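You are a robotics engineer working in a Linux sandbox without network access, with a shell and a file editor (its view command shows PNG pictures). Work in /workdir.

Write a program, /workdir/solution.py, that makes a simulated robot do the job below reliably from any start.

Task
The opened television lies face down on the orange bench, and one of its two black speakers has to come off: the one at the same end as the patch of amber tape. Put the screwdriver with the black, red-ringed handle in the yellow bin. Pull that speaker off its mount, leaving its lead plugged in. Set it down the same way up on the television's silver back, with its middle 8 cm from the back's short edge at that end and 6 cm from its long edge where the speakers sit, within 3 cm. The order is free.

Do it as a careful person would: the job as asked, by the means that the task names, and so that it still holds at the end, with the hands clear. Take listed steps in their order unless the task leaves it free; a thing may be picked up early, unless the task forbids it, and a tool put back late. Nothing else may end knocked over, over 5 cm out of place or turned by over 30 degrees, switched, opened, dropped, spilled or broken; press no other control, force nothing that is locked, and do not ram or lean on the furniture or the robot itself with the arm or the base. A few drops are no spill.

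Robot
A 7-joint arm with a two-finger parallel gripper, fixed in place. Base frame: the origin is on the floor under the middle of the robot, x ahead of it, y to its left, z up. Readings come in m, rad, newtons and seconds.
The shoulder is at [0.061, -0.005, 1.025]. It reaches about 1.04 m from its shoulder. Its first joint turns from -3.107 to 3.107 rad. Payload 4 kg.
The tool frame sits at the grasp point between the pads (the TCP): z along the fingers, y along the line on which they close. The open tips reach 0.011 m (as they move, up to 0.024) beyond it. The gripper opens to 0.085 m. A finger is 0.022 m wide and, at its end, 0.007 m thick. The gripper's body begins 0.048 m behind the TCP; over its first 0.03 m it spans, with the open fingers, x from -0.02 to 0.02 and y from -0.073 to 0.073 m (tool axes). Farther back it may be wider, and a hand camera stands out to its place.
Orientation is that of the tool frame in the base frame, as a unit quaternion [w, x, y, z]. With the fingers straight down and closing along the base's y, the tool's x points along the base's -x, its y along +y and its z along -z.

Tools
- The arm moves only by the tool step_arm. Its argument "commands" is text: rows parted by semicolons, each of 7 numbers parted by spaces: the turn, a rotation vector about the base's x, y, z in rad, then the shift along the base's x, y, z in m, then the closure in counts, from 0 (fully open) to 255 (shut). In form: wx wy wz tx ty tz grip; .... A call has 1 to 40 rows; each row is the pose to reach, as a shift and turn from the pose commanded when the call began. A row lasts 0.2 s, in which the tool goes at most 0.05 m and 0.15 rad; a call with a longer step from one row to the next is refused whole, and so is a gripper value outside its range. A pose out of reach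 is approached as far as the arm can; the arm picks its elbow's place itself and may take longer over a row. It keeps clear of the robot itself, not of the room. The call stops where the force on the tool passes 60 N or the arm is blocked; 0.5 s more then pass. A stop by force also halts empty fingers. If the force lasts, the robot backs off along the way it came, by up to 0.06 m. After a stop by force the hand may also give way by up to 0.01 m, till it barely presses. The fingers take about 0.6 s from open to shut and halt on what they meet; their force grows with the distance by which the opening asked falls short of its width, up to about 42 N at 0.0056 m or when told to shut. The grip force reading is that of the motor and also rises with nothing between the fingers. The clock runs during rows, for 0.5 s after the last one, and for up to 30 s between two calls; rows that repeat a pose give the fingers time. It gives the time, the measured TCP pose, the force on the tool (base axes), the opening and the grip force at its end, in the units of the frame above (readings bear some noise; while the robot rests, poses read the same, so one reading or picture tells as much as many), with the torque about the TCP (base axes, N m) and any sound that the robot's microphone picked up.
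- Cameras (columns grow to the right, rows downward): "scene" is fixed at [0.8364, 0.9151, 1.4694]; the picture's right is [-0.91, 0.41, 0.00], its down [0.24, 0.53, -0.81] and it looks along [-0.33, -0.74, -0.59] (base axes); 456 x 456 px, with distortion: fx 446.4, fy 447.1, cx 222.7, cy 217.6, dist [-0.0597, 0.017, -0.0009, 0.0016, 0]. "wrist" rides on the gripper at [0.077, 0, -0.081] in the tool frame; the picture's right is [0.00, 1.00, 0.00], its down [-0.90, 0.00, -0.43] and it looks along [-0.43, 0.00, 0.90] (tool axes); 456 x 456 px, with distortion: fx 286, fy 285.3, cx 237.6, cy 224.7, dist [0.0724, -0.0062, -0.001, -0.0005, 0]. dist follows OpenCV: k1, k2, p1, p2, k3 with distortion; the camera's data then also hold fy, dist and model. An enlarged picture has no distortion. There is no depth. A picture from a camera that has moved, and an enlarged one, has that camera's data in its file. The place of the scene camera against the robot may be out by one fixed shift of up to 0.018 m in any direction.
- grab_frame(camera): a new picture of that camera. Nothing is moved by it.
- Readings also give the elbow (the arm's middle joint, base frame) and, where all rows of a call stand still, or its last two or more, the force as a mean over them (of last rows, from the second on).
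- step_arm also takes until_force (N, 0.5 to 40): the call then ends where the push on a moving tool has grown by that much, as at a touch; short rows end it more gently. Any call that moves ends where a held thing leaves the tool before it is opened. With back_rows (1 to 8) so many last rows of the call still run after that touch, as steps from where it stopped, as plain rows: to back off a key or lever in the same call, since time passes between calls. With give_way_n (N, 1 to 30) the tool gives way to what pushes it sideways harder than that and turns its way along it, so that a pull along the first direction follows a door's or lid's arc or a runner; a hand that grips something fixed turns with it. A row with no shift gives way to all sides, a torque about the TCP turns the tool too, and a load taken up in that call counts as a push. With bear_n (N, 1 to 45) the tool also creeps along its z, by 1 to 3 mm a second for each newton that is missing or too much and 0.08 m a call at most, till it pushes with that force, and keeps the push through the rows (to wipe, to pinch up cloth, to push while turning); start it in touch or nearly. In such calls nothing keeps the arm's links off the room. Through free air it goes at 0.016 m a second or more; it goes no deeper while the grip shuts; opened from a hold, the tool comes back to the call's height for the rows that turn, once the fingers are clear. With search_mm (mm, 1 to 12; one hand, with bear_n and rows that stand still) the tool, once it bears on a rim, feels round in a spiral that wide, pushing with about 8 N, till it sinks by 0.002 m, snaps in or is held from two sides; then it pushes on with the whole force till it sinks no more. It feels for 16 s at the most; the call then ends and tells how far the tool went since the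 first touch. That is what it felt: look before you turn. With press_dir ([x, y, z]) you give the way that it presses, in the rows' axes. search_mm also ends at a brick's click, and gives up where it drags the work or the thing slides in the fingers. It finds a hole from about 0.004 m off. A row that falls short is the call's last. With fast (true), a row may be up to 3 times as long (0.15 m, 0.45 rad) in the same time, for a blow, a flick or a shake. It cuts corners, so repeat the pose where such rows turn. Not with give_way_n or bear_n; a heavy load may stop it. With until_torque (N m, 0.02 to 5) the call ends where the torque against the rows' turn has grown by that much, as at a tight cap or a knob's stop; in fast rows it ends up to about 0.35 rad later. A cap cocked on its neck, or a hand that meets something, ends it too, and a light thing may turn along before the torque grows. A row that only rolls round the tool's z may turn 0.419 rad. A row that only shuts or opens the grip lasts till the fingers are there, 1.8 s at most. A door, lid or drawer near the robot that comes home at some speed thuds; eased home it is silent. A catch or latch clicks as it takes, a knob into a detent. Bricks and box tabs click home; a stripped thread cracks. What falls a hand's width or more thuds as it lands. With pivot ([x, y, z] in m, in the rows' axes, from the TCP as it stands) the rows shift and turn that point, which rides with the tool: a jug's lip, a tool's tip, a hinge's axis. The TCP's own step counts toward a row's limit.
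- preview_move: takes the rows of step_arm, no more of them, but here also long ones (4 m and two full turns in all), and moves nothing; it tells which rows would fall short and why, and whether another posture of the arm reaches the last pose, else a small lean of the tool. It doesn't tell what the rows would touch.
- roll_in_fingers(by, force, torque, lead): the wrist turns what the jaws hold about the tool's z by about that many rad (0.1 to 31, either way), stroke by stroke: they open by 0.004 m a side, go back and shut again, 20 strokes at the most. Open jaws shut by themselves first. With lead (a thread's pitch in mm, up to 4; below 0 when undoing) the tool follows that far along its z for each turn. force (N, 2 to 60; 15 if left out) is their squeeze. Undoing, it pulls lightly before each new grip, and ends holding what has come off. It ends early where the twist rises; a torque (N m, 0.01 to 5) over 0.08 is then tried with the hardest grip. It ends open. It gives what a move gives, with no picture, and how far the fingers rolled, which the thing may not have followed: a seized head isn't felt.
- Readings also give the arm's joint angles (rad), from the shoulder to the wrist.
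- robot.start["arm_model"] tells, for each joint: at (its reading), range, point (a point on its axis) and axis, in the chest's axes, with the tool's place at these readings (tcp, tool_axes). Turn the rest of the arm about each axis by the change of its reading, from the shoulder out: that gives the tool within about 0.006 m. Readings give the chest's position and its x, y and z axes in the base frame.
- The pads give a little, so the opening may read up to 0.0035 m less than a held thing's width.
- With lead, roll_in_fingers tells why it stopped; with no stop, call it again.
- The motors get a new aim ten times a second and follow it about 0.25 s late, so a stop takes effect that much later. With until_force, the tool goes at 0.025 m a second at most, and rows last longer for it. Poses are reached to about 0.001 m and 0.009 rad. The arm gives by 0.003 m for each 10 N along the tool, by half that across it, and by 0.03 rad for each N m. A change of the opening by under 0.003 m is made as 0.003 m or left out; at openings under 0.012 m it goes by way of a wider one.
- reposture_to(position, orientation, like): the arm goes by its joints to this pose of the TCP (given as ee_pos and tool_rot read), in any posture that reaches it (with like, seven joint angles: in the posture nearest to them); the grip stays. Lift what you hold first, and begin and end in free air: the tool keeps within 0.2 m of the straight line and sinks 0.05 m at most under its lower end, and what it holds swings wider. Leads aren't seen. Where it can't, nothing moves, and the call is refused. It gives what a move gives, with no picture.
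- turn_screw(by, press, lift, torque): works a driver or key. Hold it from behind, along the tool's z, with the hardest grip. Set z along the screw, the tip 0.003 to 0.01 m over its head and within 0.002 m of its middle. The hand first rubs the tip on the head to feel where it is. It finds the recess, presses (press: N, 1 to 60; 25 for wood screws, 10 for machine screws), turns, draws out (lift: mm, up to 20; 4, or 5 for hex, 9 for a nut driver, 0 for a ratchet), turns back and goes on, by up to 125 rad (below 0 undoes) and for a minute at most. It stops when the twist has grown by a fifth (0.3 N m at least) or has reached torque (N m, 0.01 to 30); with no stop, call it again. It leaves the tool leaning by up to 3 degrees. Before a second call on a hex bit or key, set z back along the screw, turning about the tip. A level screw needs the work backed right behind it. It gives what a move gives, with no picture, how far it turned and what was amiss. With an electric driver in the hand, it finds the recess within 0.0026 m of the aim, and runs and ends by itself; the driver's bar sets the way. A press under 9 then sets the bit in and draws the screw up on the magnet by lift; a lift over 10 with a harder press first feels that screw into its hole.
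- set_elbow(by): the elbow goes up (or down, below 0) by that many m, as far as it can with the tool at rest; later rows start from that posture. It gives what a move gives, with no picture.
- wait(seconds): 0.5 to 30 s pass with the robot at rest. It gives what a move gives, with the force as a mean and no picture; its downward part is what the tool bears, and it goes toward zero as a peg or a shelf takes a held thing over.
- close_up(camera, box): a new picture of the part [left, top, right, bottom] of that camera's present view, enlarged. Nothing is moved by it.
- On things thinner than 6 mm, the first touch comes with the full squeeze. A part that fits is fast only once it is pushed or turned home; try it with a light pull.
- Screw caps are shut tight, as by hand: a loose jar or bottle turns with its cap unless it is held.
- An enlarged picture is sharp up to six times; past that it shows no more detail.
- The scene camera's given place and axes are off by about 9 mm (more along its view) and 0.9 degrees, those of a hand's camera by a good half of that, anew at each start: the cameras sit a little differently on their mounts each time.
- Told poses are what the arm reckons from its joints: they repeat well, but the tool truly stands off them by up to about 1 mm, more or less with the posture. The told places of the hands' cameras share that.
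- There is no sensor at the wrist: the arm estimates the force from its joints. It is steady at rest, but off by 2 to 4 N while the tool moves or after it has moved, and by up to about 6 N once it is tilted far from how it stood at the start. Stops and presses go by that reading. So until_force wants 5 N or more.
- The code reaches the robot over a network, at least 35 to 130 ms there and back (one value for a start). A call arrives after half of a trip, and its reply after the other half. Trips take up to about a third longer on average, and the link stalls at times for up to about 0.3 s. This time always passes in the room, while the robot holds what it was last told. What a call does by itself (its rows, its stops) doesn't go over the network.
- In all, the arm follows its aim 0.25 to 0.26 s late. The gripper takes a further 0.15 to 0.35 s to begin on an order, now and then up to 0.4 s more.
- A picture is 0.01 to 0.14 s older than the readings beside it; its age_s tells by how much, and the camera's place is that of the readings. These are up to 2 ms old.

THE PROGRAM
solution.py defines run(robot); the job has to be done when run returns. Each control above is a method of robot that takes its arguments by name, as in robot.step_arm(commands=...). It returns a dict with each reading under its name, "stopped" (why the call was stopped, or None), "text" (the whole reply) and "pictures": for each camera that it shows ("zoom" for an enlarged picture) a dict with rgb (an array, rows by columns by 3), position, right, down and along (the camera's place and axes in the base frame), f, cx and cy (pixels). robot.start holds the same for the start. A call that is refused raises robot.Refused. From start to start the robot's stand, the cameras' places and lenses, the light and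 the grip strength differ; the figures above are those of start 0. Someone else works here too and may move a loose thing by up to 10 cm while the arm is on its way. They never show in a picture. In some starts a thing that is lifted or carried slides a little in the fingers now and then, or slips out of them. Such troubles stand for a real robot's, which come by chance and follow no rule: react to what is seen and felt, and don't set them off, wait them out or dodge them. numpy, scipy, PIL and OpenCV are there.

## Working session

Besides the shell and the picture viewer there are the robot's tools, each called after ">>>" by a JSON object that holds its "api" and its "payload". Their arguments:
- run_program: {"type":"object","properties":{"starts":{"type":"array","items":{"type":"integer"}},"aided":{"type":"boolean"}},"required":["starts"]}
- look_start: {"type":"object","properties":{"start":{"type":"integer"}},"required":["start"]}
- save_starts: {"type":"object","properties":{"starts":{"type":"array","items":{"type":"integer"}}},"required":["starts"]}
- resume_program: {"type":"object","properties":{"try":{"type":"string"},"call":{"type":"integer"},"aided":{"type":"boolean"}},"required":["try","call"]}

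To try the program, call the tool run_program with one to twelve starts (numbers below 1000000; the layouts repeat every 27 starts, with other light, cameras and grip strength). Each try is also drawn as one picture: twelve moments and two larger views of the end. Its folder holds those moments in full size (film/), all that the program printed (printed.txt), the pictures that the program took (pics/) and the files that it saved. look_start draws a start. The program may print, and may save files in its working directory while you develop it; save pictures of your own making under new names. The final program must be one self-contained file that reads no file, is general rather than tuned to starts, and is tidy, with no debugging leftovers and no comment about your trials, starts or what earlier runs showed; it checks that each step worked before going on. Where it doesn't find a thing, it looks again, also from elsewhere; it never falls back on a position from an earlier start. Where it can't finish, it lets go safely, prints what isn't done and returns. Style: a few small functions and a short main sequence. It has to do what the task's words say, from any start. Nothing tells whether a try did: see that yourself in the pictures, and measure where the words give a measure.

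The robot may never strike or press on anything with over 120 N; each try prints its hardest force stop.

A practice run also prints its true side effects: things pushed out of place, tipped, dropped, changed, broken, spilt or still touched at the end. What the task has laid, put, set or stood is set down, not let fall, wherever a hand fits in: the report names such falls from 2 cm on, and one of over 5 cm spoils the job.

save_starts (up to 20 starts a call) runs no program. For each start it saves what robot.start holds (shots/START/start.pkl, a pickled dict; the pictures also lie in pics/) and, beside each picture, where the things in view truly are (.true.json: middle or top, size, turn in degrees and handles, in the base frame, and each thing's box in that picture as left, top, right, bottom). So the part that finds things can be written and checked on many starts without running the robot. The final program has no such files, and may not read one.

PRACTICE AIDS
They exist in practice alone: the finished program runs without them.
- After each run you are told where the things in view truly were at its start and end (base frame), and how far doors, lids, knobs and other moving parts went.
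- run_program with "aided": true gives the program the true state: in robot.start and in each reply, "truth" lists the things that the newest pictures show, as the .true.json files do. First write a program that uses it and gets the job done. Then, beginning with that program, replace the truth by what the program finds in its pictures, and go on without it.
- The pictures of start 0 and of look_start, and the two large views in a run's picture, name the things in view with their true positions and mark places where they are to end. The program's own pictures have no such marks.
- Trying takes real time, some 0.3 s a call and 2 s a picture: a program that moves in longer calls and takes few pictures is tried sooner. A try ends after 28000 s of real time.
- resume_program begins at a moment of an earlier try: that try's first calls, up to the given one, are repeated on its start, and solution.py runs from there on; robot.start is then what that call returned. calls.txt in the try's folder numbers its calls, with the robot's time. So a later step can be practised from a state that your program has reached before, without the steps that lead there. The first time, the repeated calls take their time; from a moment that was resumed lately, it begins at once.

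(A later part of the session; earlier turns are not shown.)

>>> {"api": "run_program", "payload": {"starts": [45,42,47,49,50,51]}}

```text
start 45: the program ran to its end; ended at 108 s after 66 calls; force stops 0; side effects: none; picture: runs/022_start45/film.png
truly, at the start (base frame, m): black cross-head screwdriver middle [0.487, 0.136, 0.807], turned -150.0 degrees; salvage bin middle [0.52, -0.23, 0.817], turned 0.0 degrees; opened television middle [0.54, 0.353, 0.801], turned -85.0 degrees; right speaker middle [0.401, 0.207, 0.813], turned -85.0 degrees; right speaker lead middle [0.427, 0.332, 0.803]; tape on the bracket middle [0.4, 0.342, 0.801], its own corners [[0.388, 0.381, 0.801], [0.395, 0.301, 0.801], [0.413, 0.303, 0.801], [0.406, 0.383, 0.801]], 100% lying open; key and sensor board middle [0.369, 0.336, 0.795], turned -85.0 degrees; main board middle [0.511, 0.303, 0.812], turned 170.0 degrees; speaker lead plug middle [0.447, 0.385, 0.808], turned 170.0 degrees; left speaker lead middle [0.414, 0.412, 0.806]; key lead middle [0.438, 0.396, 0.802]; key lead plug middle [0.484, 0.388, 0.808], turned 169.0 degrees; left speaker middle [0.377, 0.454, 0.813], turned -85.0 degrees; backlight lead plug middle [0.505, 0.39, 0.808], turned 170.0 degrees; tape over the leads middle [0.495, 0.42, 0.8], its own corners [[0.46, 0.404, 0.799], [0.534, 0.42, 0.799], [0.531, 0.436, 0.799], [0.456, 0.42, 0.799]], 100% lying open; television bezel middle [0.533, 0.352, 0.789], turned -85.0 degrees
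truly, at the end (base frame, m): black cross-head screwdriver middle [0.484, -0.281, 0.79], turned -90.0 degrees; salvage bin middle [0.483, -0.28, 0.817], turned 0.0 degrees; opened television middle [0.539, 0.352, 0.801], turned -85.0 degrees; right speaker middle [0.457, 0.147, 0.811], turned -83.0 degrees; right speaker lead middle [0.447, 0.276, 0.809]; main board middle [0.509, 0.303, 0.812], turned 170.0 degrees; amber tape middle [0.642, 0.178, 0.8], its own corners [[0.626, 0.204, 0.8], [0.627, 0.151, 0.8], [0.657, 0.152, 0.8], [0.656, 0.205, 0.8]], 100% lying open; tin lid middle [0.583, -0.1, 0.784], turned -93.0 degrees; ribbon strand middle [0.61, 0.316, 0.802]; tape on the ribbon middle [0.618, 0.313, 0.801], its own corners [[0.639, 0.346, 0.799], [0.586, 0.292, 0.799], [0.597, 0.28, 0.799], [0.649, 0.335, 0.799]], 100% lying open; ribbon strand middle [0.612, 0.32, 0.802]; ribbon strand middle [0.613, 0.324, 0.803]; television bezel middle [0.531, 0.352, 0.789], turned -85.0 degrees; ribbon strand middle [0.614, 0.328, 0.803]; ribbon strand middle [0.615, 0.333, 0.802]; ribbon plug middle [0.663, 0.299, 0.803], turned -85.0 degrees
The screwdriver is laid in the bin.
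The speaker stands 8 mm from its place.

start 42: the program ran to its end; ended at 110 s after 62 calls; force stops 0; side effects: none; picture: runs/022_start42/film.png
truly, at the start (base frame, m): black cross-head screwdriver middle [0.587, 0.136, 0.807], turned -150.0 degrees; salvage bin middle [0.62, -0.23, 0.817], turned 0.0 degrees; opened television middle [0.64, 0.353, 0.801], turned -85.0 degrees; right speaker middle [0.501, 0.207, 0.813], turned -85.0 degrees; key and sensor board middle [0.469, 0.336, 0.795], turned -85.0 degrees; tape on the bracket middle [0.5, 0.342, 0.801], its own corners [[0.488, 0.381, 0.801], [0.495, 0.301, 0.801], [0.513, 0.303, 0.801], [0.506, 0.383, 0.801]], 100% lying open; right speaker lead middle [0.527, 0.332, 0.803]; left speaker middle [0.477, 0.454, 0.813], turned -85.0 degrees; left speaker lead middle [0.514, 0.412, 0.806]; speaker lead plug middle [0.547, 0.385, 0.808], turned 170.0 degrees; key lead middle [0.538, 0.396, 0.802]; main board middle [0.611, 0.303, 0.812], turned 170.0 degrees; key lead plug middle [0.584, 0.388, 0.808], turned 169.0 degrees; backlight lead plug middle [0.605, 0.39, 0.808], turned 170.0 degrees; tape over the leads middle [0.595, 0.42, 0.8], its own corners [[0.56, 0.404, 0.799], [0.634, 0.42, 0.799], [0.631, 0.436, 0.799], [0.556, 0.42, 0.799]], 100% lying open; television bezel middle [0.633, 0.352, 0.789], turned -85.0 degrees
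truly, at the end (base frame, m): black cross-head screwdriver middle [0.619, -0.24, 0.79], turned -90.0 degrees; salvage bin middle [0.62, -0.23, 0.817], turned 0.0 degrees; opened television middle [0.639, 0.352, 0.801], turned -85.0 degrees; right speaker middle [0.555, 0.146, 0.812], turned -83.0 degrees; right speaker lead middle [0.546, 0.276, 0.808]; main board middle [0.609, 0.303, 0.812], turned 169.0 degrees; amber tape middle [0.742, 0.178, 0.8], its own corners [[0.727, 0.204, 0.8], [0.728, 0.151, 0.8], [0.758, 0.152, 0.8], [0.757, 0.205, 0.8]], 100% lying open; tin lid middle [0.682, -0.097, 0.784], turned -90.0 degrees; tape on the bracket middle [0.5, 0.342, 0.801], its own corners [[0.487, 0.381, 0.801], [0.495, 0.301, 0.801], [0.512, 0.303, 0.801], [0.505, 0.383, 0.801]], 100% lying open; key and sensor board middle [0.467, 0.336, 0.795], turned -85.0 degrees; ribbon strand middle [0.711, 0.316, 0.802]; tape on the ribbon middle [0.719, 0.314, 0.801], its own corners [[0.74, 0.347, 0.799], [0.687, 0.292, 0.799], [0.698, 0.281, 0.799], [0.75, 0.335, 0.799]], 100% lying open; ribbon strand middle [0.712, 0.321, 0.802]; television bezel middle [0.632, 0.352, 0.789], turned -85.0 degrees; ribbon strand middle [0.713, 0.325, 0.803]; ribbon strand middle [0.715, 0.329, 0.802]
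The screwdriver is laid in the bin.
The speaker stands 8 mm from its place.

start 47: the program ran to its end; ended at 115 s after 72 calls; force stops 0; side effects: none; picture: runs/022_start47/film.png
truly, at the start (base frame, m): black cross-head screwdriver middle [0.587, 0.136, 0.807], turned -150.0 degrees; salvage bin middle [0.62, -0.23, 0.817], turned 0.0 degrees; opened television middle [0.64, 0.353, 0.801], turned -85.0 degrees; right speaker middle [0.501, 0.207, 0.813], turned -85.0 degrees; key and sensor board middle [0.469, 0.336, 0.795], turned -85.0 degrees; tape on the bracket middle [0.5, 0.342, 0.801], its own corners [[0.488, 0.381, 0.801], [0.495, 0.301, 0.801], [0.513, 0.303, 0.801], [0.506, 0.383, 0.801]], 100% lying open; right speaker lead middle [0.527, 0.332, 0.803]; left speaker lead middle [0.514, 0.412, 0.806]; left speaker middle [0.477, 0.454, 0.813], turned -85.0 degrees; speaker lead plug middle [0.547, 0.385, 0.808], turned 170.0 degrees; key lead middle [0.538, 0.396, 0.802]; main board middle [0.611, 0.303, 0.812], turned 170.0 degrees; key lead plug middle [0.584, 0.388, 0.808], turned 169.0 degrees; backlight lead plug middle [0.605, 0.39, 0.808], turned 170.0 degrees
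truly, at the end (base frame, m): black cross-head screwdriver middle [0.593, -0.289, 0.79], turned -93.0 degrees; salvage bin middle [0.592, -0.289, 0.817], turned -2.0 degrees; opened television middle [0.639, 0.352, 0.801], turned -85.0 degrees; right speaker middle [0.561, 0.147, 0.811], turned -83.0 degrees; right speaker lead middle [0.549, 0.277, 0.809]; main board middle [0.609, 0.303, 0.812], turned 176.0 degrees; amber tape middle [0.742, 0.178, 0.799], its own corners [[0.727, 0.204, 0.799], [0.728, 0.151, 0.799], [0.758, 0.152, 0.8], [0.757, 0.205, 0.799]], 100% lying open; tin lid middle [0.682, -0.097, 0.784], turned -90.0 degrees; ribbon strand middle [0.711, 0.316, 0.802]; tape on the ribbon middle [0.719, 0.313, 0.801], its own corners [[0.74, 0.346, 0.799], [0.687, 0.292, 0.799], [0.698, 0.281, 0.799], [0.75, 0.335, 0.799]], 100% lying open; ribbon strand middle [0.712, 0.321, 0.802]; ribbon strand middle [0.713, 0.324, 0.803]; television bezel middle [0.632, 0.352, 0.789], turned -85.0 degrees; ribbon strand middle [0.715, 0.329, 0.803]; ribbon strand middle [0.716, 0.333, 0.802]; ribbon plug middle [0.763, 0.3, 0.803], turned -85.0 degrees
The screwdriver is laid in the bin.
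The speaker stands 10 mm from its place.

start 49: the program ran to its end; ended at 108 s after 64 calls; force stops 0; side effects: screwdriver was dropped, not set down; black cross-head screwdriver was let fall 9 cm into its place; picture: runs/022_start49/film.png
truly, at the start (base frame, m): black cross-head screwdriver middle [0.537, 0.186, 0.807], turned -150.0 degrees; salvage bin middle [0.57, -0.18, 0.817], turned 0.0 degrees; opened television middle [0.59, 0.403, 0.801], turned -85.0 degrees; right speaker middle [0.451, 0.257, 0.813], turned -85.0 degrees; key and sensor board middle [0.419, 0.386, 0.795], turned -85.0 degrees; tape on the bracket middle [0.45, 0.392, 0.801], its own corners [[0.438, 0.431, 0.801], [0.445, 0.351, 0.801], [0.463, 0.353, 0.801], [0.455, 0.433, 0.801]], 100% lying open; right speaker lead middle [0.477, 0.382, 0.803]; left speaker lead middle [0.464, 0.462, 0.806]; left speaker middle [0.427, 0.504, 0.813], turned -85.0 degrees; speaker lead plug middle [0.496, 0.435, 0.808], turned 170.0 degrees; key lead middle [0.488, 0.446, 0.802]; main board middle [0.561, 0.353, 0.812], turned 170.0 degrees; key lead plug middle [0.534, 0.439, 0.808], turned 169.0 degrees; backlight lead plug middle [0.555, 0.441, 0.808], turned 170.0 degrees; tape over the leads middle [0.545, 0.47, 0.8], its own corners [[0.51, 0.454, 0.799], [0.584, 0.47, 0.799], [0.581, 0.486, 0.799], [0.506, 0.47, 0.799]], 100% lying open; television bezel middle [0.583, 0.402, 0.789], turned -85.0 degrees
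truly, at the end (base frame, m): black cross-head screwdriver middle [0.57, -0.181, 0.79], turned -90.0 degrees; salvage bin middle [0.57, -0.18, 0.817], turned 0.0 degrees; opened television middle [0.589, 0.402, 0.801], turned -85.0 degrees; right speaker middle [0.508, 0.197, 0.811], turned -83.0 degrees; right speaker lead middle [0.498, 0.326, 0.809]; main board middle [0.559, 0.353, 0.812], turned 170.0 degrees; amber tape middle [0.692, 0.228, 0.8], its own corners [[0.676, 0.254, 0.8], [0.678, 0.201, 0.8], [0.708, 0.202, 0.8], [0.706, 0.255, 0.8]], 100% lying open; tin lid middle [0.632, -0.047, 0.784], turned -90.0 degrees; tape on the bracket middle [0.449, 0.392, 0.801], its own corners [[0.436, 0.431, 0.801], [0.444, 0.351, 0.801], [0.462, 0.353, 0.801], [0.454, 0.433, 0.801]], 100% lying open; ribbon strand middle [0.661, 0.367, 0.802]; tape on the ribbon middle [0.669, 0.363, 0.801], its own corners [[0.689, 0.396, 0.799], [0.637, 0.342, 0.799], [0.648, 0.331, 0.799], [0.7, 0.385, 0.799]], 100% lying open; ribbon strand middle [0.662, 0.371, 0.802]; television bezel middle [0.581, 0.402, 0.789], turned -85.0 degrees; ribbon strand middle [0.663, 0.375, 0.803]; ribbon strand middle [0.664, 0.379, 0.803]; ribbon strand middle [0.665, 0.383, 0.802]
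The screwdriver is laid in the bin.
The speaker stands 8 mm from its place.

start 50: the program ran to its end; ended at 188 s after 126 calls; force stops 0; side effects: screwdriver was dropped, not set down; black cross-head screwdriver was let fall 12 cm into its place; picture: runs/022_start50/film.png
truly, at the start (base frame, m): black cross-head screwdriver middle [0.487, 0.136, 0.807], turned -150.0 degrees; salvage bin middle [0.52, -0.23, 0.817], turned 0.0 degrees; opened television middle [0.54, 0.353, 0.801], turned -85.0 degrees; right speaker middle [0.401, 0.207, 0.813], turned -85.0 degrees; main board middle [0.511, 0.303, 0.812], turned 170.0 degrees; right speaker lead middle [0.427, 0.332, 0.803]; tape on the bracket middle [0.4, 0.342, 0.801], its own corners [[0.388, 0.381, 0.801], [0.395, 0.301, 0.801], [0.413, 0.303, 0.801], [0.406, 0.383, 0.801]], 100% lying open; key and sensor board middle [0.369, 0.336, 0.795], turned -85.0 degrees; amber tape middle [0.644, 0.179, 0.8], its own corners [[0.628, 0.205, 0.8], [0.63, 0.152, 0.8], [0.66, 0.153, 0.8], [0.658, 0.206, 0.8]], 100% lying open; speaker lead plug middle [0.447, 0.385, 0.808], turned 170.0 degrees; key lead plug middle [0.484, 0.388, 0.808], turned 169.0 degrees; backlight lead plug middle [0.505, 0.39, 0.808], turned 170.0 degrees; ribbon strand middle [0.612, 0.317, 0.802]; key lead middle [0.438, 0.396, 0.802]; ribbon strand middle [0.613, 0.321, 0.802]; television bezel middle [0.533, 0.352, 0.789], turned -85.0 degrees
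truly, at the end (base frame, m): black cross-head screwdriver middle [0.538, -0.241, 0.79], turned -123.0 degrees; salvage bin middle [0.523, -0.23, 0.817], turned 0.0 degrees; opened television middle [0.539, 0.353, 0.801], turned -85.0 degrees; right speaker middle [0.462, 0.146, 0.811], turned -82.0 degrees; right speaker lead middle [0.449, 0.276, 0.809]; main board middle [0.51, 0.303, 0.812], turned 169.0 degrees; amber tape middle [0.643, 0.178, 0.8], its own corners [[0.627, 0.205, 0.799], [0.629, 0.152, 0.799], [0.659, 0.152, 0.8], [0.657, 0.205, 0.8]], 100% lying open; tin lid middle [0.582, -0.097, 0.784], turned -90.0 degrees; tape on the bracket middle [0.4, 0.342, 0.801], its own corners [[0.387, 0.381, 0.801], [0.395, 0.301, 0.801], [0.412, 0.303, 0.801], [0.405, 0.383, 0.801]], 100% lying open; ribbon strand middle [0.611, 0.317, 0.803]; key and sensor board middle [0.368, 0.336, 0.795], turned -85.0 degrees; tape on the ribbon middle [0.62, 0.314, 0.801], its own corners [[0.64, 0.347, 0.799], [0.587, 0.293, 0.799], [0.599, 0.281, 0.799], [0.651, 0.336, 0.799]], 100% lying open; ribbon strand middle [0.613, 0.321, 0.802]; ribbon strand middle [0.614, 0.325, 0.803]; television bezel middle [0.532, 0.352, 0.789], turned -85.0 degrees; ribbon strand middle [0.615, 0.329, 0.802]
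Not done: putting the screwdriver in the bin; it could not be carried there.
The speaker stands 11 mm from its place.

start 51: the program ran to its end; ended at 114 s after 62 calls; force stops 0; side effects: none; picture: runs/022_start51/film.png
truly, at the start (base frame, m): black cross-head screwdriver middle [0.537, 0.136, 0.807], turned -150.0 degrees; salvage bin middle [0.57, -0.23, 0.817], turned 0.0 degrees; opened television middle [0.59, 0.353, 0.801], turned -85.0 degrees; right speaker middle [0.451, 0.207, 0.813], turned -85.0 degrees; tin lid middle [0.632, -0.097, 0.784], turned -90.0 degrees
truly, at the end (base frame, m): black cross-head screwdriver middle [0.567, -0.242, 0.79], turned -89.0 degrees; salvage bin middle [0.57, -0.23, 0.817], turned 0.0 degrees; opened television middle [0.59, 0.352, 0.801], turned -85.0 degrees; right speaker middle [0.508, 0.146, 0.811], turned -84.0 degrees; right speaker lead middle [0.499, 0.276, 0.809]; main board middle [0.561, 0.303, 0.812], turned 169.0 degrees; amber tape middle [0.694, 0.178, 0.8], its own corners [[0.678, 0.205, 0.8], [0.68, 0.151, 0.8], [0.71, 0.152, 0.8], [0.708, 0.205, 0.8]], 100% lying open; tin lid middle [0.632, -0.097, 0.784], turned -90.0 degrees; tape on the bracket middle [0.451, 0.342, 0.801], its own corners [[0.438, 0.381, 0.801], [0.445, 0.301, 0.801], [0.463, 0.303, 0.801], [0.456, 0.383, 0.801]], 100% lying open; key and sensor board middle [0.419, 0.336, 0.795], turned -85.0 degrees; ribbon strand middle [0.662, 0.317, 0.802]; tape on the ribbon middle [0.67, 0.314, 0.801], its own corners [[0.691, 0.347, 0.799], [0.638, 0.292, 0.799], [0.649, 0.281, 0.799], [0.701, 0.335, 0.799]], 100% lying open; ribbon strand middle [0.663, 0.321, 0.802]; television bezel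 middle [0.583, 0.352, 0.789], turned -85.0 degrees; ribbon strand middle [0.665, 0.325, 0.803]; ribbon strand middle [0.666, 0.329, 0.802]
The screwdriver is laid in the bin.
The speaker stands 9 mm from its place.
```

```bash
cd /workdir; cat dev/main.py
```

```text
"""Lay the screwdriver in the yellow bin and move one speaker onto the television's back."""
import itertools
from collections import namedtuple

import cv2
import numpy as np
from scipy.optimize import least_squares
from scipy.spatial.transform import Rotation

UP = np.array([0.0, 0.0, 1.0])
TRIES = 8

# The things, in m.
BACK_SIZE, TV_THICKNESS = np.array([0.545, 0.336]), 0.018
BIN_SIZE, BIN_HEIGHT = np.array([0.176, 0.124]), 0.075
RINGS = (0.0, 0.0303, 0.053)                        # along the screwdriver from its butt: red,
BLACK = (0.01, 0.02, 0.041, 0.064, 0.074)           # black,
WAIST, MIDDLE = 0.048, 0.063                        # where it is gripped, and its middle
RING_WIDTHS, HANDLE_RADIUS = (0.019, 0.016, 0.0115), 0.009
SPEAKER_DEPTH, SPEAKER_HEIGHT, POST_CLEARANCE = 0.022, 0.025, 0.036
MOUNT = np.array([0.139, 0.017])                    # from the back's short edge and its long edge
GOAL = np.array([0.08, 0.06])

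# The hand.
TIPS = 0.024                                        # nearly shut tips, beyond the TCP
OVERREACH = 0.025                                   # how far it feels on below a surface as seen
KNUCKLES = 0.052                                    # half its width at the height of the bin's rim
CLEAR_ROWS = 265                                    # the fingers stay below this row of a picture
WIDE, MEDIUM, NARROW, SHUT = 130, 145, 160, 255     # closures

# Places and headings from which the hand looks over the bench.
SURVEY = [((0.47, -0.15, 1.2), 180), ((0.47, 0.1, 1.2), 180), ((0.47, 0.35, 1.2), 180),
          ((0.47, 0.3, 1.15), 270)]

# A point of a thing, the level unit vector along it, and whether it has tipped over.
Thing = namedtuple('Thing', 'place axis tipped', defaults=[False])


class Stuck(Exception):
    """A step that cannot be finished."""


def heading(angle):
    return np.array([np.cos(angle), np.sin(angle), 0.0])


def left_of(axis):
    return np.cross(UP, axis)


def apart(a, b):
    """The level distance between two points."""
    return np.linalg.norm((a - b)[:2])


def at_level(place, level):
    return np.array([place[0], place[1], level])


# ---------------------------------------------------------------- seeing

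class View:
    """A picture of the hand's camera, freed of distortion."""

    def __init__(self, picture, fix):
        self.told = picture
        self.lens = np.array([[picture['f'], 0, picture['cx']],
                              [0, picture['fy'], picture['cy']], [0, 0, 1]])
        dist = np.array(picture['dist'])
        self.rgb = cv2.undistort(picture['rgb'], self.lens, dist)
        self.clear = cv2.undistort(np.ones(self.rgb.shape[:2]), self.lens, dist) > 0.99
        self.clear[CLEAR_ROWS:] = False
        self.smooth = cv2.GaussianBlur(self.rgb.astype(np.float32) / 255, (0, 0), 0.7)
        self.hue, self.sat, self.val = cv2.split(cv2.cvtColor(self.smooth, cv2.COLOR_RGB2HSV))
        self.correct(fix)

    def correct(self, fix):
        """Allow for the camera's error: a turn and a shift on its mount, a share of its focus."""
        axes = np.array([self.told['right'], self.told['down'], self.told['along']])
        self.place = self.told['position'] + fix[3:6] @ axes
        self.project = (self.lens @ np.diag([1, 1, 1 - fix[6]])
                        @ Rotation.from_rotvec(fix[:3]).as_matrix() @ axes)

    def pixels(self, points):
        seen = (points - self.place) @ self.project.T
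        return seen[:, :2] / seen[:, 2:]

    def scale(self, points):
        """Pixels to the metre at these points."""
        return self.lens[0, 0] / ((points - self.place) @ self.project[2])

    def rays(self, pixels):
        rays = np.c_[pixels, np.ones(len(pixels))] @ np.linalg.inv(self.project).T
        return rays / np.linalg.norm(rays, axis=1, keepdims=True)

    def on_level(self, pixels, level):
        rays = self.rays(pixels)
        return self.place + rays * (level - self.place[2]) / rays[:, 2:]

    def from_above(self, image, middle, axis, size, cell):
        """Lay an image of this view on a level map whose columns count along axis."""
        steps = cell * np.array([axis, left_of(axis)])
        corner = middle - (np.array(size) - 1) / 2 @ steps
        warp = self.project @ np.c_[steps.T, corner - self.place]
        return cv2.warpPerspective(image.astype(np.float32), warp, size,
                                   flags=cv2.INTER_LINEAR | cv2.WARP_INVERSE_MAP)

    def silver(self):
        return (self.sat < 0.22) & (self.val > 0.42)

    def yellow(self, purity=0.48):
        return (self.hue > 31) & (self.hue < 60) & (self.sat > purity) & (self.val > 0.12)


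def calibrate(views):
    """The camera's error that makes rays from several views to the same spots meet best."""
    sift = cv2.SIFT_create(contrastThreshold=0.015, enable_precise_upscale=True)
    spots = [(view, *sift.detectAndCompute(view.rgb, np.uint8(view.clear))) for view in views]
    spots = [(view, at, looks) for view, at, looks in spots if len(at) > 1]
    pairs = []
    for (a, at_a, looks_a), (b, at_b, looks_b) in itertools.combinations(spots, 2):
        near = cv2.BFMatcher().knnMatch(looks_a, looks_b, k=2)
        same = [m for m, n in near if m.distance < 0.75 * n.distance]
        if same:
            pairs.append((a, [at_a[m.queryIdx].pt for m in same],
                          b, [at_b[m.trainIdx].pt for m in same]))
    usual = np.array([0.005] * 3 + [0.003] * 3 + [0.005])

    def misfit(shares, tolerance):
        for view in views:
            view.correct(shares * usual)
        misses = [shares]
        for a, in_a, b, in_b in pairs:
            ray_a, ray_b, base = a.rays(in_a), b.rays(in_b), b.place - a.place
            normal_a, normal_b = np.cross(base, ray_a), np.cross(base, ray_b)
            angle = (normal_a * ray_b).sum(1) / np.linalg.norm(np.c_[normal_a, normal_b], axis=1)
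            misses.append(np.tanh(angle / tolerance))
        return np.concatenate(misses)

    shares = np.zeros(7)
    for tolerance in (0.02, 0.006, 0.003):
        shares = least_squares(misfit, shares, args=(tolerance,)).x
    return shares * usual


def outlines(mask, thinnest=1):
    """The outlines of a mask's patches, the largest first; thinner parts are left out."""
    mask = cv2.morphologyEx(np.uint8(mask), cv2.MORPH_OPEN, np.ones((thinnest, thinnest)))
    found, _ = cv2.findContours(mask, cv2.RETR_EXTERNAL, cv2.CHAIN_APPROX_NONE)
    return [line[:, 0] for line in sorted(found, key=cv2.contourArea, reverse=True)]


def rectangle(points):
    """The smallest rectangle round level points, with its length and width."""
    middle, size, degrees = cv2.minAreaRect(np.float32(points[:, :2]))
    axis = heading(np.radians(degrees + 90 * (size[1] > size[0])))
    return Thing(at_level(middle, points[0, 2]), axis), np.sort(size)[::-1]


def find_back(views):
    """The television's silver back; its axis points to the end with the amber tape."""
    middle, size, cell = np.array([0.6, 0.1, 0.0]), (400, 640), 0.0025

    def votes(masks, level):
        seen, said = (sum(view.from_above(image & view.clear, at_level(middle, level), heading(0),
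                                          size, cell) for view, image in zip(views, images))
                      for images in ([True] * len(views), masks))
        return said / np.maximum(seen, 0.5), np.maximum(seen - 1, 0)

    def discord(level):
        share, weight = votes(silver, level)
        return 1 - (weight * share ** 2).sum() / ((weight * share).sum() + 1)

    silver = [view.silver() for view in views]
    level = min(np.arange(0.6, 1.0, 0.02), key=discord)
    level = min(level + np.arange(-0.016, 0.017, 0.002), key=discord)
    amber = votes([view.yellow() for view in views], level)[0] > 0.4
    for outline in outlines((votes(silver, level)[0] > 0.5) | amber, 3)[:3]:
        cells = np.c_[outline - (np.array(size) - 1) / 2, np.zeros(len(outline))]
        back, extent = rectangle(at_level(middle, level) + cell * cells)
        tape = outlines(amber & cv2.fillPoly(np.zeros(amber.shape, np.uint8), [outline], 1))
        if np.abs(extent - BACK_SIZE).max() < 0.025 and tape and cv2.contourArea(tape[0]) > 50:
            to_tape = tape[0].mean(0) - cv2.minAreaRect(outline)[0]
            return Thing(back.place, back.axis * np.sign(to_tape @ back.axis[:2]))
    return None


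def find_bin(view, rim):
    """The middle of the bin's rim. One end is low, so it is measured from the nearer end."""
    patches = (outlines(view.yellow(purity), 7) for purity in (0.55, 0.46, 0.64))
    for outline, *_ in filter(None, patches):
        box, (length, width) = rectangle(view.on_level(outline, rim))
        whole = outline.min() > 8 and outline[:, 0].max() < view.rgb.shape[1] - 9
        if whole and abs(width - BIN_SIZE[1]) < 0.015 and abs(length - BIN_SIZE[0]) < 0.04:
            near = box.axis * np.sign((view.place - box.place) @ box.axis)
            return Thing(box.place + near * (length - BIN_SIZE[0]) / 2, box.axis)
    return None


def find_screwdriver(view):
    """Three red rings in a row on a black handle: its waist, and the axis to the tip."""
    red, green, blue = cv2.split(view.smooth)
    redness = (red + blue - 2 * green - np.abs(green - blue)) / (red + 0.24)
    patches = outlines((redness > 0.2) & ((view.hue < 9) | (view.hue > 335)))[:30]
    spots = np.array([patch.mean(0) for patch in patches])
    widths = np.array([2 * cv2.minEnclosingCircle(patch)[1] + 1 for patch in patches])
    black = (view.val < 0.6) & (view.sat * view.val < 0.15)
    best, least = None, 0.05
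    for butt, third in itertools.permutations(spots, 2):
        ends = view.on_level([butt, third], view.place[2] - 1) - view.place
        span = apart(*ends)
        if not 0.08 * span < RINGS[2] < 0.6 * span:
            continue
        start, axis = view.place + ends[0] * RINGS[2] / span, (ends[1] - ends[0]) / span
        rings = start + np.outer(RINGS, axis)
        misses = np.linalg.norm(view.pixels(rings)[:, None] - spots, axis=2)
        error = misses.min(1).max() / np.linalg.norm(butt - third)
        sizes = widths[misses.argmin(1)] / (RING_WIDTHS * view.scale(rings))
        columns, rows = np.int32(view.pixels(start + np.outer(BLACK, axis)).round()).T
        if (error < least and sizes[:2].min() > 0.65 and sizes.max() < 1.35
                and black.take(rows * black.shape[1] + columns, mode='clip').sum() >= 4):
            best, least = Thing(start + WAIST * axis, axis), error
    return best


def speaker_pattern(tipped):
    """Weights for a speaker from above, by mm: below 0 where it is black, above where pale.

    The plain face of a tipped one fits more things, so its weights add up to less.
    """
    x, y = np.abs(np.arange(-54, 55)), np.arange(-18, 19)[:, None]
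    if tipped:
        face = (x <= 44) & (np.abs(y) <= 11)
        parts = [(-1, face), (-3, face & (x <= 30) & (np.abs(y) > 6)),
                 (2, (x <= 47) & (np.abs(y) >= 16)), (1, (x >= 51) & (np.abs(y) <= 10))]
    else:
        grommets = np.hypot(x - 37.5, y - 1.7) < 7.3
        frame = (x <= 47) & (y < -6) | (x <= 43) & (y < -3) | (x <= 31) & (y <= 6) | grommets
        parts = [(-3, frame & (y > -10) & (x > 3)), (-1, frame & (y > 3) & (x > 12)),
                 (3, ~frame & (x <= 52) & (y > -8) & (y <= 15)), (1, (x <= 1) & (y > 3) & (y < 8))]
    return np.float32(sum(weight * part / part.sum() for weight, part in parts) / 8)


def find_speaker(view, top):
    """The middle of the top of a speaker under the camera, upright or tipped over."""
    grey = view.sat < 0.4
    split, _ = cv2.threshold(np.uint8(255 * view.val[grey & view.clear]), 0, 1, cv2.THRESH_OTSU)
    paleness = np.clip((255 * view.val / (split + 1) - 0.7) / 0.12, -1, 1) * grey
    patterns = {tipped: speaker_pattern(tipped) for tipped in (False, True)}

    def match(tipped, angle, middle, size):
        axis = heading(angle)
        scores = cv2.matchTemplate(view.from_above(paleness, middle, axis, size, 0.001),
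                                   patterns[tipped], cv2.TM_CCORR)
        _, score, _, cell = cv2.minMaxLoc(scores)
        x, y = 0.001 * (cell - (np.array(scores.shape[::-1]) - 1) / 2)
        return score, tipped, angle, middle + x * axis + y * left_of(axis)

    _, tipped, angle, place = max(match(tipped, angle, at_level(view.place, top), (309, 237))
                                  for tipped in patterns
                                  for angle in np.radians(np.arange(0, 360, 3)))
    score, _, angle, place = max(match(tipped, angle + turn, place, (119, 49))
                                 for turn in np.radians(np.arange(-3, 3.1, 0.5)))
    return Thing(place, heading(angle), tipped) if score > 0.7 else None


# ---------------------------------------------------------------- moving

def facing(yaw, lean=0):
    """The fingers down, with the hand's heading and its lean away from the robot in degrees."""
    return Rotation.from_euler('yzy', [180, yaw, -lean], degrees=True)


def along(axis):
    """The fingers down and closing across an axis, with the wrist well within its range."""
    return facing(135 + (np.degrees(np.arctan2(axis[1], axis[0])) - 135) % 180)


def forward(turn):
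    """The hand's heading: the level way from its camera to its fingers."""
    return turn.apply([-1, 0, 0])


class Arm:
    def __init__(self, robot):
        self.robot, self.state = robot, robot.start
        self.closure, self.turn = 0, facing(180)
        self.views = []             # all since the last survey began
        self.fix = np.zeros(7)      # the camera's error
        self.free = 1.0             # from this level up, the hand passes over everything
        self.source = None          # the place and turn of its last grip

    @property
    def place(self):
        return np.array(self.state['ee_pos'])

    def holds(self):
        return self.closure == SHUT and self.state['finger_gap'] > 0.008

    def look(self):
        picture = self.robot.grab_frame(camera='wrist')['pictures']['wrist']
        self.views.append(View(picture, self.fix))
        return self.views[-1]

    def unwind(self, place):
        """Take up a posture that leaves the wrist free to turn either way."""
        bearing = np.arctan2(place[1], place[0])
        self.state = self.robot.reposture_to(
            position=list(place), orientation=np.roll(self.turn.as_quat(), 1).tolist(),
            like=[bearing, 0.3, 0, 1.4, 0, 1.4, -bearing])

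    def rows(self, steps, **guard):
        text = ';'.join(' '.join(f'{v:.5f}' for v in step) + f' {self.closure}' for step in steps)
        self.state = self.robot.step_arm(commands=text, **guard)

    def grip(self, closure):
        self.closure, self.source = closure, (self.place, self.turn)
        self.rows(np.zeros((2, 6)))

    def move(self, place, step=0.04, **guard):
        """Go straight to a place, turning as self.turn says; False if the move was stopped."""
        present = Rotation.from_quat(np.roll(self.state['tool_rot'], -1))
        spin, shift = (self.turn * present.inv()).as_rotvec(), place - self.place
        count = min(39, 1 + int(max(np.linalg.norm(shift) / step, np.linalg.norm(spin) / 0.13)))
        self.rows(np.outer(np.r_[1:count + 1, count] / count, np.r_[spin, shift]), **guard)
        return not self.state['stopped']

    def feel(self, place):
        """Creep to a place; True if a light touch ended the move."""
        return not self.move(place, step=0.003, until_force=7)

    def rise(self):
        if self.place[2] < self.free - 0.005:
            self.move(at_level(self.place, self.free), step=0.02)

    def travel(self, place, turn):
        """Go to a pose over the things; False if what the hand holds is lost on the way."""
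        held = self.holds()
        self.rise()
        if self.holds() == held:
            self.turn = turn
            if not self.move(at_level(place, max(place[2], self.free))) and self.holds() == held:
                raise Stuck('the arm was blocked')
        return self.holds() == held

    def land(self, level):
        """Lower what the hand holds to a touch; True if it came to rest near that level."""
        touched = self.feel(at_level(self.place, level + TIPS - OVERREACH))
        return touched and self.holds() and self.place[2] < level + TIPS + 0.017

    def release(self, closure):
        self.grip(closure)
        self.rise()

    def let_go(self):
        """Put what the hand holds back where it was taken, and draw back."""
        if self.holds():
            self.rise()
            place, self.turn = self.source
            self.move(at_level(place, self.free))
            self.feel(place - OVERREACH * UP)
        self.release(WIDE)


# ---------------------------------------------------------------- the job

def survey(arm):
    """Look over the bench, learn the camera's error and find the television's back."""
    arm.views.clear()
    arm.look()
    arm.unwind(SURVEY[0][0])
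    for shift in np.array([(0, 0, 0), (0.08, 0.1, 0.04), (0, -0.3, 0.04)]):
        for place, yaw in SURVEY:
            arm.travel(place + shift, facing(yaw, lean=20))
            arm.look()
        arm.fix = calibrate(arm.views)
        for view in arm.views:
            view.correct(arm.fix)
        back = find_back(arm.views)
        if back:
            arm.free = rim_level(back) + TIPS + 0.03
            return back
    raise Stuck('the television was not found')


def rim_level(back):
    return back.place[2] - TV_THICKNESS + BIN_HEIGHT


def first_sight(arm, find):
    """A thing as the first of the survey's views from above shows it, or None."""
    return next(filter(None, map(find, arm.views[1:])), None)


def seek(arm, name, find, guess, height, ahead=0.0, radius=0.5):
    """Hover over a thing until it is seen where it is expected, looking wider where it is not.

    Gives None if what the hand holds is lost meanwhile.
    """
    grid = 0.12 * np.array(list(itertools.product(range(-2, 4), range(-3, 4), [1])))
    wider = [offset for offset in sorted(grid, key=np.linalg.norm)
             if np.hypot(*offset[:2]) < radius and 0.3 < apart(guess.place, -offset) < 0.8]
    offset = np.zeros(3)
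    for _ in range(len(grid)):
        turn = along(guess.axis)
        if not arm.travel(guess.place + offset + height * UP + ahead * forward(turn), turn):
            return None
        seen = find(arm.look())
        if seen and apart(seen.place, guess.place) < 0.012 and abs(seen.axis @ guess.axis) > 0.98:
            return seen
        if seen:
            guess, offset = seen, np.zeros(3)
        elif wider:
            offset = wider.pop(0)
        else:
            break
    raise Stuck(f'the {name} was not found')


def pick(arm, thing, lowest, closure, widths):
    """Feel down both sides of a thing, to a touch or that level; True if the grip then fits it."""
    arm.grip(closure)
    arm.travel(thing.place, along(thing.axis))
    arm.move(at_level(thing.place, lowest + TIPS + 0.065), step=0.02)
    arm.feel(at_level(thing.place, lowest + TIPS))
    arm.move(arm.place + 0.002 * UP)
    arm.grip(SHUT)
    if widths[0] < arm.state['finger_gap'] < widths[1]:
        return True
    arm.release(closure)
    return False


def middle_of(driver):
    return driver.place + (MIDDLE - WAIST) * driver.axis


def beyond_walls(box, points):
    """How far points lie outside the bin, along it and across it; below 0 is within."""
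    return np.abs((points - box.place) @ np.c_[box.axis, left_of(box.axis)]) - BIN_SIZE / 2


def hand_at(driver):
    """Points across the hand's width where it would grip the screwdriver."""
    return driver.place + np.outer(np.linspace(-KNUCKLES, KNUCKLES, 9), left_of(driver.axis))


def shift_bin(arm, box, driver, distance):
    """Pinch the wall that the screwdriver lies against, and slide the bin away from it."""
    nearest = beyond_walls(box, driver.place).argmax()
    outward = (box.axis, left_of(box.axis))[nearest]
    outward = outward * np.sign((driver.place - box.place) @ outward)
    wall = box.place + outward * BIN_SIZE[nearest] / 2
    arm.grip(NARROW)
    arm.travel(wall, along(left_of(outward)))
    if not arm.feel(wall - 0.005 * UP):
        arm.grip(SHUT)
        arm.feel(arm.place - distance * outward)
    arm.release(NARROW)


def lay_in_bin(arm, seek_bin, box):
    """Carry the screwdriver into the bin; True once it rests on the floor, False if it is lost."""
    for _ in range(TRIES):
        box = seek_bin(box)
        if not box:
            return False
        held = find_screwdriver(arm.views[-1])
        overhang = (middle_of(held) - arm.place) @ forward(arm.turn) if held else 0
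        turn, floor = along(box.axis), box.place[2] - BIN_HEIGHT
        if arm.travel(box.place - overhang * forward(turn), turn) and arm.land(floor):
            return True
        if not arm.holds():
            return False
    raise Stuck('the screwdriver does not go down into the bin')


def stow_screwdriver(arm, back):
    rim = rim_level(back)

    def seek_bin(guess):
        return seek(arm, 'bin', lambda view: find_bin(view, rim), guess, 0.085)

    box = first_sight(arm, lambda view: find_bin(view, rim)) or seek_bin(back)
    driver, laid = first_sight(arm, find_screwdriver) or back, False
    for _ in range(TRIES):
        if apart(driver.place, box.place) < 0.25:
            box = seek_bin(box)
        driver = seek(arm, 'screwdriver', find_screwdriver, driver, 0.1)
        inside = beyond_walls(box, middle_of(driver)).max() < 0 and driver.place[2] < rim - 0.02
        room = beyond_walls(box, hand_at(driver)).max(1)
        if inside and (laid or room.max() > 0.008):
            print(f'The screwdriver {"is laid in" if laid else "has fallen into"} the bin.')
            return
        if not inside and room.min() < 0.008:
            shift_bin(arm, box, driver, min(0.035, 0.02 - room.min()))
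        elif pick(arm, driver, driver.place[2] - HANDLE_RADIUS - OVERREACH, NARROW, (0.010, 0.021)):
            laid = lay_in_bin(arm, seek_bin, box)
            driver = Thing(at_level(arm.place, driver.place[2]), forward(arm.turn))
            arm.release(NARROW)
    raise Stuck('it could not be carried there')


def on_back(back, side, distances):
    """The point at these distances from the taped short edge and from the long edge at side."""
    to_end, to_side = BACK_SIZE / 2 - distances
    return back.place + to_end * back.axis + side * to_side * left_of(back.axis)


def pull_off(arm, back, side):
    """Draw the gripped speaker straight up and in from its posts; True if it then hangs free."""
    seat, load = arm.place, arm.state['force'][2]
    for lift in (0.016, POST_CLEARANCE):
        arm.move(seat + lift * UP, step=0.002, until_force=40)
        if not arm.holds():
            return False
        if abs(arm.state['force'][2] - load) > 8:
            arm.move(seat, step=0.004)
            return False
    arm.move(arm.place - 0.016 * side * left_of(back.axis), step=0.01)
    return arm.holds()


def set_down(arm, back, side, ground):
    """Stand the held speaker clear of the board and the bracket; False if it is lost meanwhile."""
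    level = arm.place[2]
    for clearance in (0.005, 0.01, 0.015):
        stopped = arm.feel(at_level(on_back(back, side, GOAL + (-clearance, 0.008)), level))
        if not stopped and arm.land(ground):
            return True
        if not arm.holds():
            return False
        level += 0.008
        arm.move(at_level(arm.place, level), step=0.01)
    return arm.feel(at_level(arm.place, ground)) and arm.holds()    # it hangs low in the fingers


def stand_up(arm, speaker, back, side, ground):
    """Take a speaker that has tipped inward by the edges of its face, and roll it upright."""
    if pick(arm, speaker, ground + 0.012, WIDE, (0.018, 0.034)) and pull_off(arm, back, side):
        if arm.state['finger_gap'] > (SPEAKER_DEPTH + SPEAKER_HEIGHT) / 2:      # still tipped
            hinge = -side * np.sign(speaker.axis @ back.axis) * speaker.axis
            arm.turn = Rotation.from_rotvec(np.radians(55) * hinge) * arm.turn
        arm.move(at_level(on_back(back, side, GOAL - (0.012, 0.015)), arm.place[2]))
        if arm.holds():
            arm.feel(at_level(arm.place, ground))
            arm.move(arm.place + 0.002 * UP)
    arm.grip(MEDIUM)
    arm.move(arm.place - 0.02 * arm.turn.apply(UP), step=0.01)


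def seek_speaker(arm, back, place, axis):
    """The speaker near a place; the other speaker is too far off to be taken for it."""
    top = back.place[2] + SPEAKER_HEIGHT

    def find(view):
        seen = find_speaker(view, top)
        return seen if seen and apart(seen.place, place) < 0.14 else None

    return seek(arm, 'speaker', find, Thing(at_level(place, top), axis), 0.14, 0.055, radius=0.2)


def move_speaker(arm, back):
    mounts = [on_back(back, side, MOUNT) for side in (-1, 1)]
    speaker = seek_speaker(arm, back, min(mounts, key=np.linalg.norm), back.axis)
    driver = find_screwdriver(arm.views[-1])
    if min(apart(speaker.place, mount) for mount in mounts) > 0.015:
        back = survey(arm)                                      # the television has been moved
    side = np.sign((speaker.place - back.place) @ left_of(back.axis))
    goal, felt = on_back(back, side, GOAL), []
    if driver and apart(driver.place, goal) < 0.08:
        raise Stuck('the screwdriver lies in its way')
    for _ in range(TRIES):
        stood = False
        if speaker.tipped:
            stand_up(arm, speaker, back, side, min(felt, default=back.place[2]))
        elif pick(arm, speaker, back.place[2] - OVERREACH, WIDE, (0.018, 0.027)):
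            felt.append(arm.place[2] - TIPS)
            stood = pull_off(arm, back, side) and set_down(arm, back, side, felt[-1])
            arm.release(WIDE)
        speaker = seek_speaker(arm, back, arm.place, speaker.axis)
        if stood and not speaker.tipped and apart(speaker.place, goal) < 0.022:
            print(f'The speaker stands {1000 * apart(speaker.place, goal):.0f} mm from its place.')
            return
    raise Stuck('it could not be carried to its place')


def attempt(arm, job, step, *things):
    """Do one part of the job; where it cannot be finished, let go and say so."""
    try:
        return step(arm, *things)
    except (Stuck, arm.robot.Refused) as reason:
        arm.let_go()
        print(f'Not done: {job}; {reason}.')
        return None


def run(robot):
    arm = Arm(robot)
    back = attempt(arm, 'the whole job', survey)
    if back:
        attempt(arm, 'putting the screwdriver in the bin', stow_screwdriver, back)
        attempt(arm, 'moving the speaker', move_speaker, back)
```

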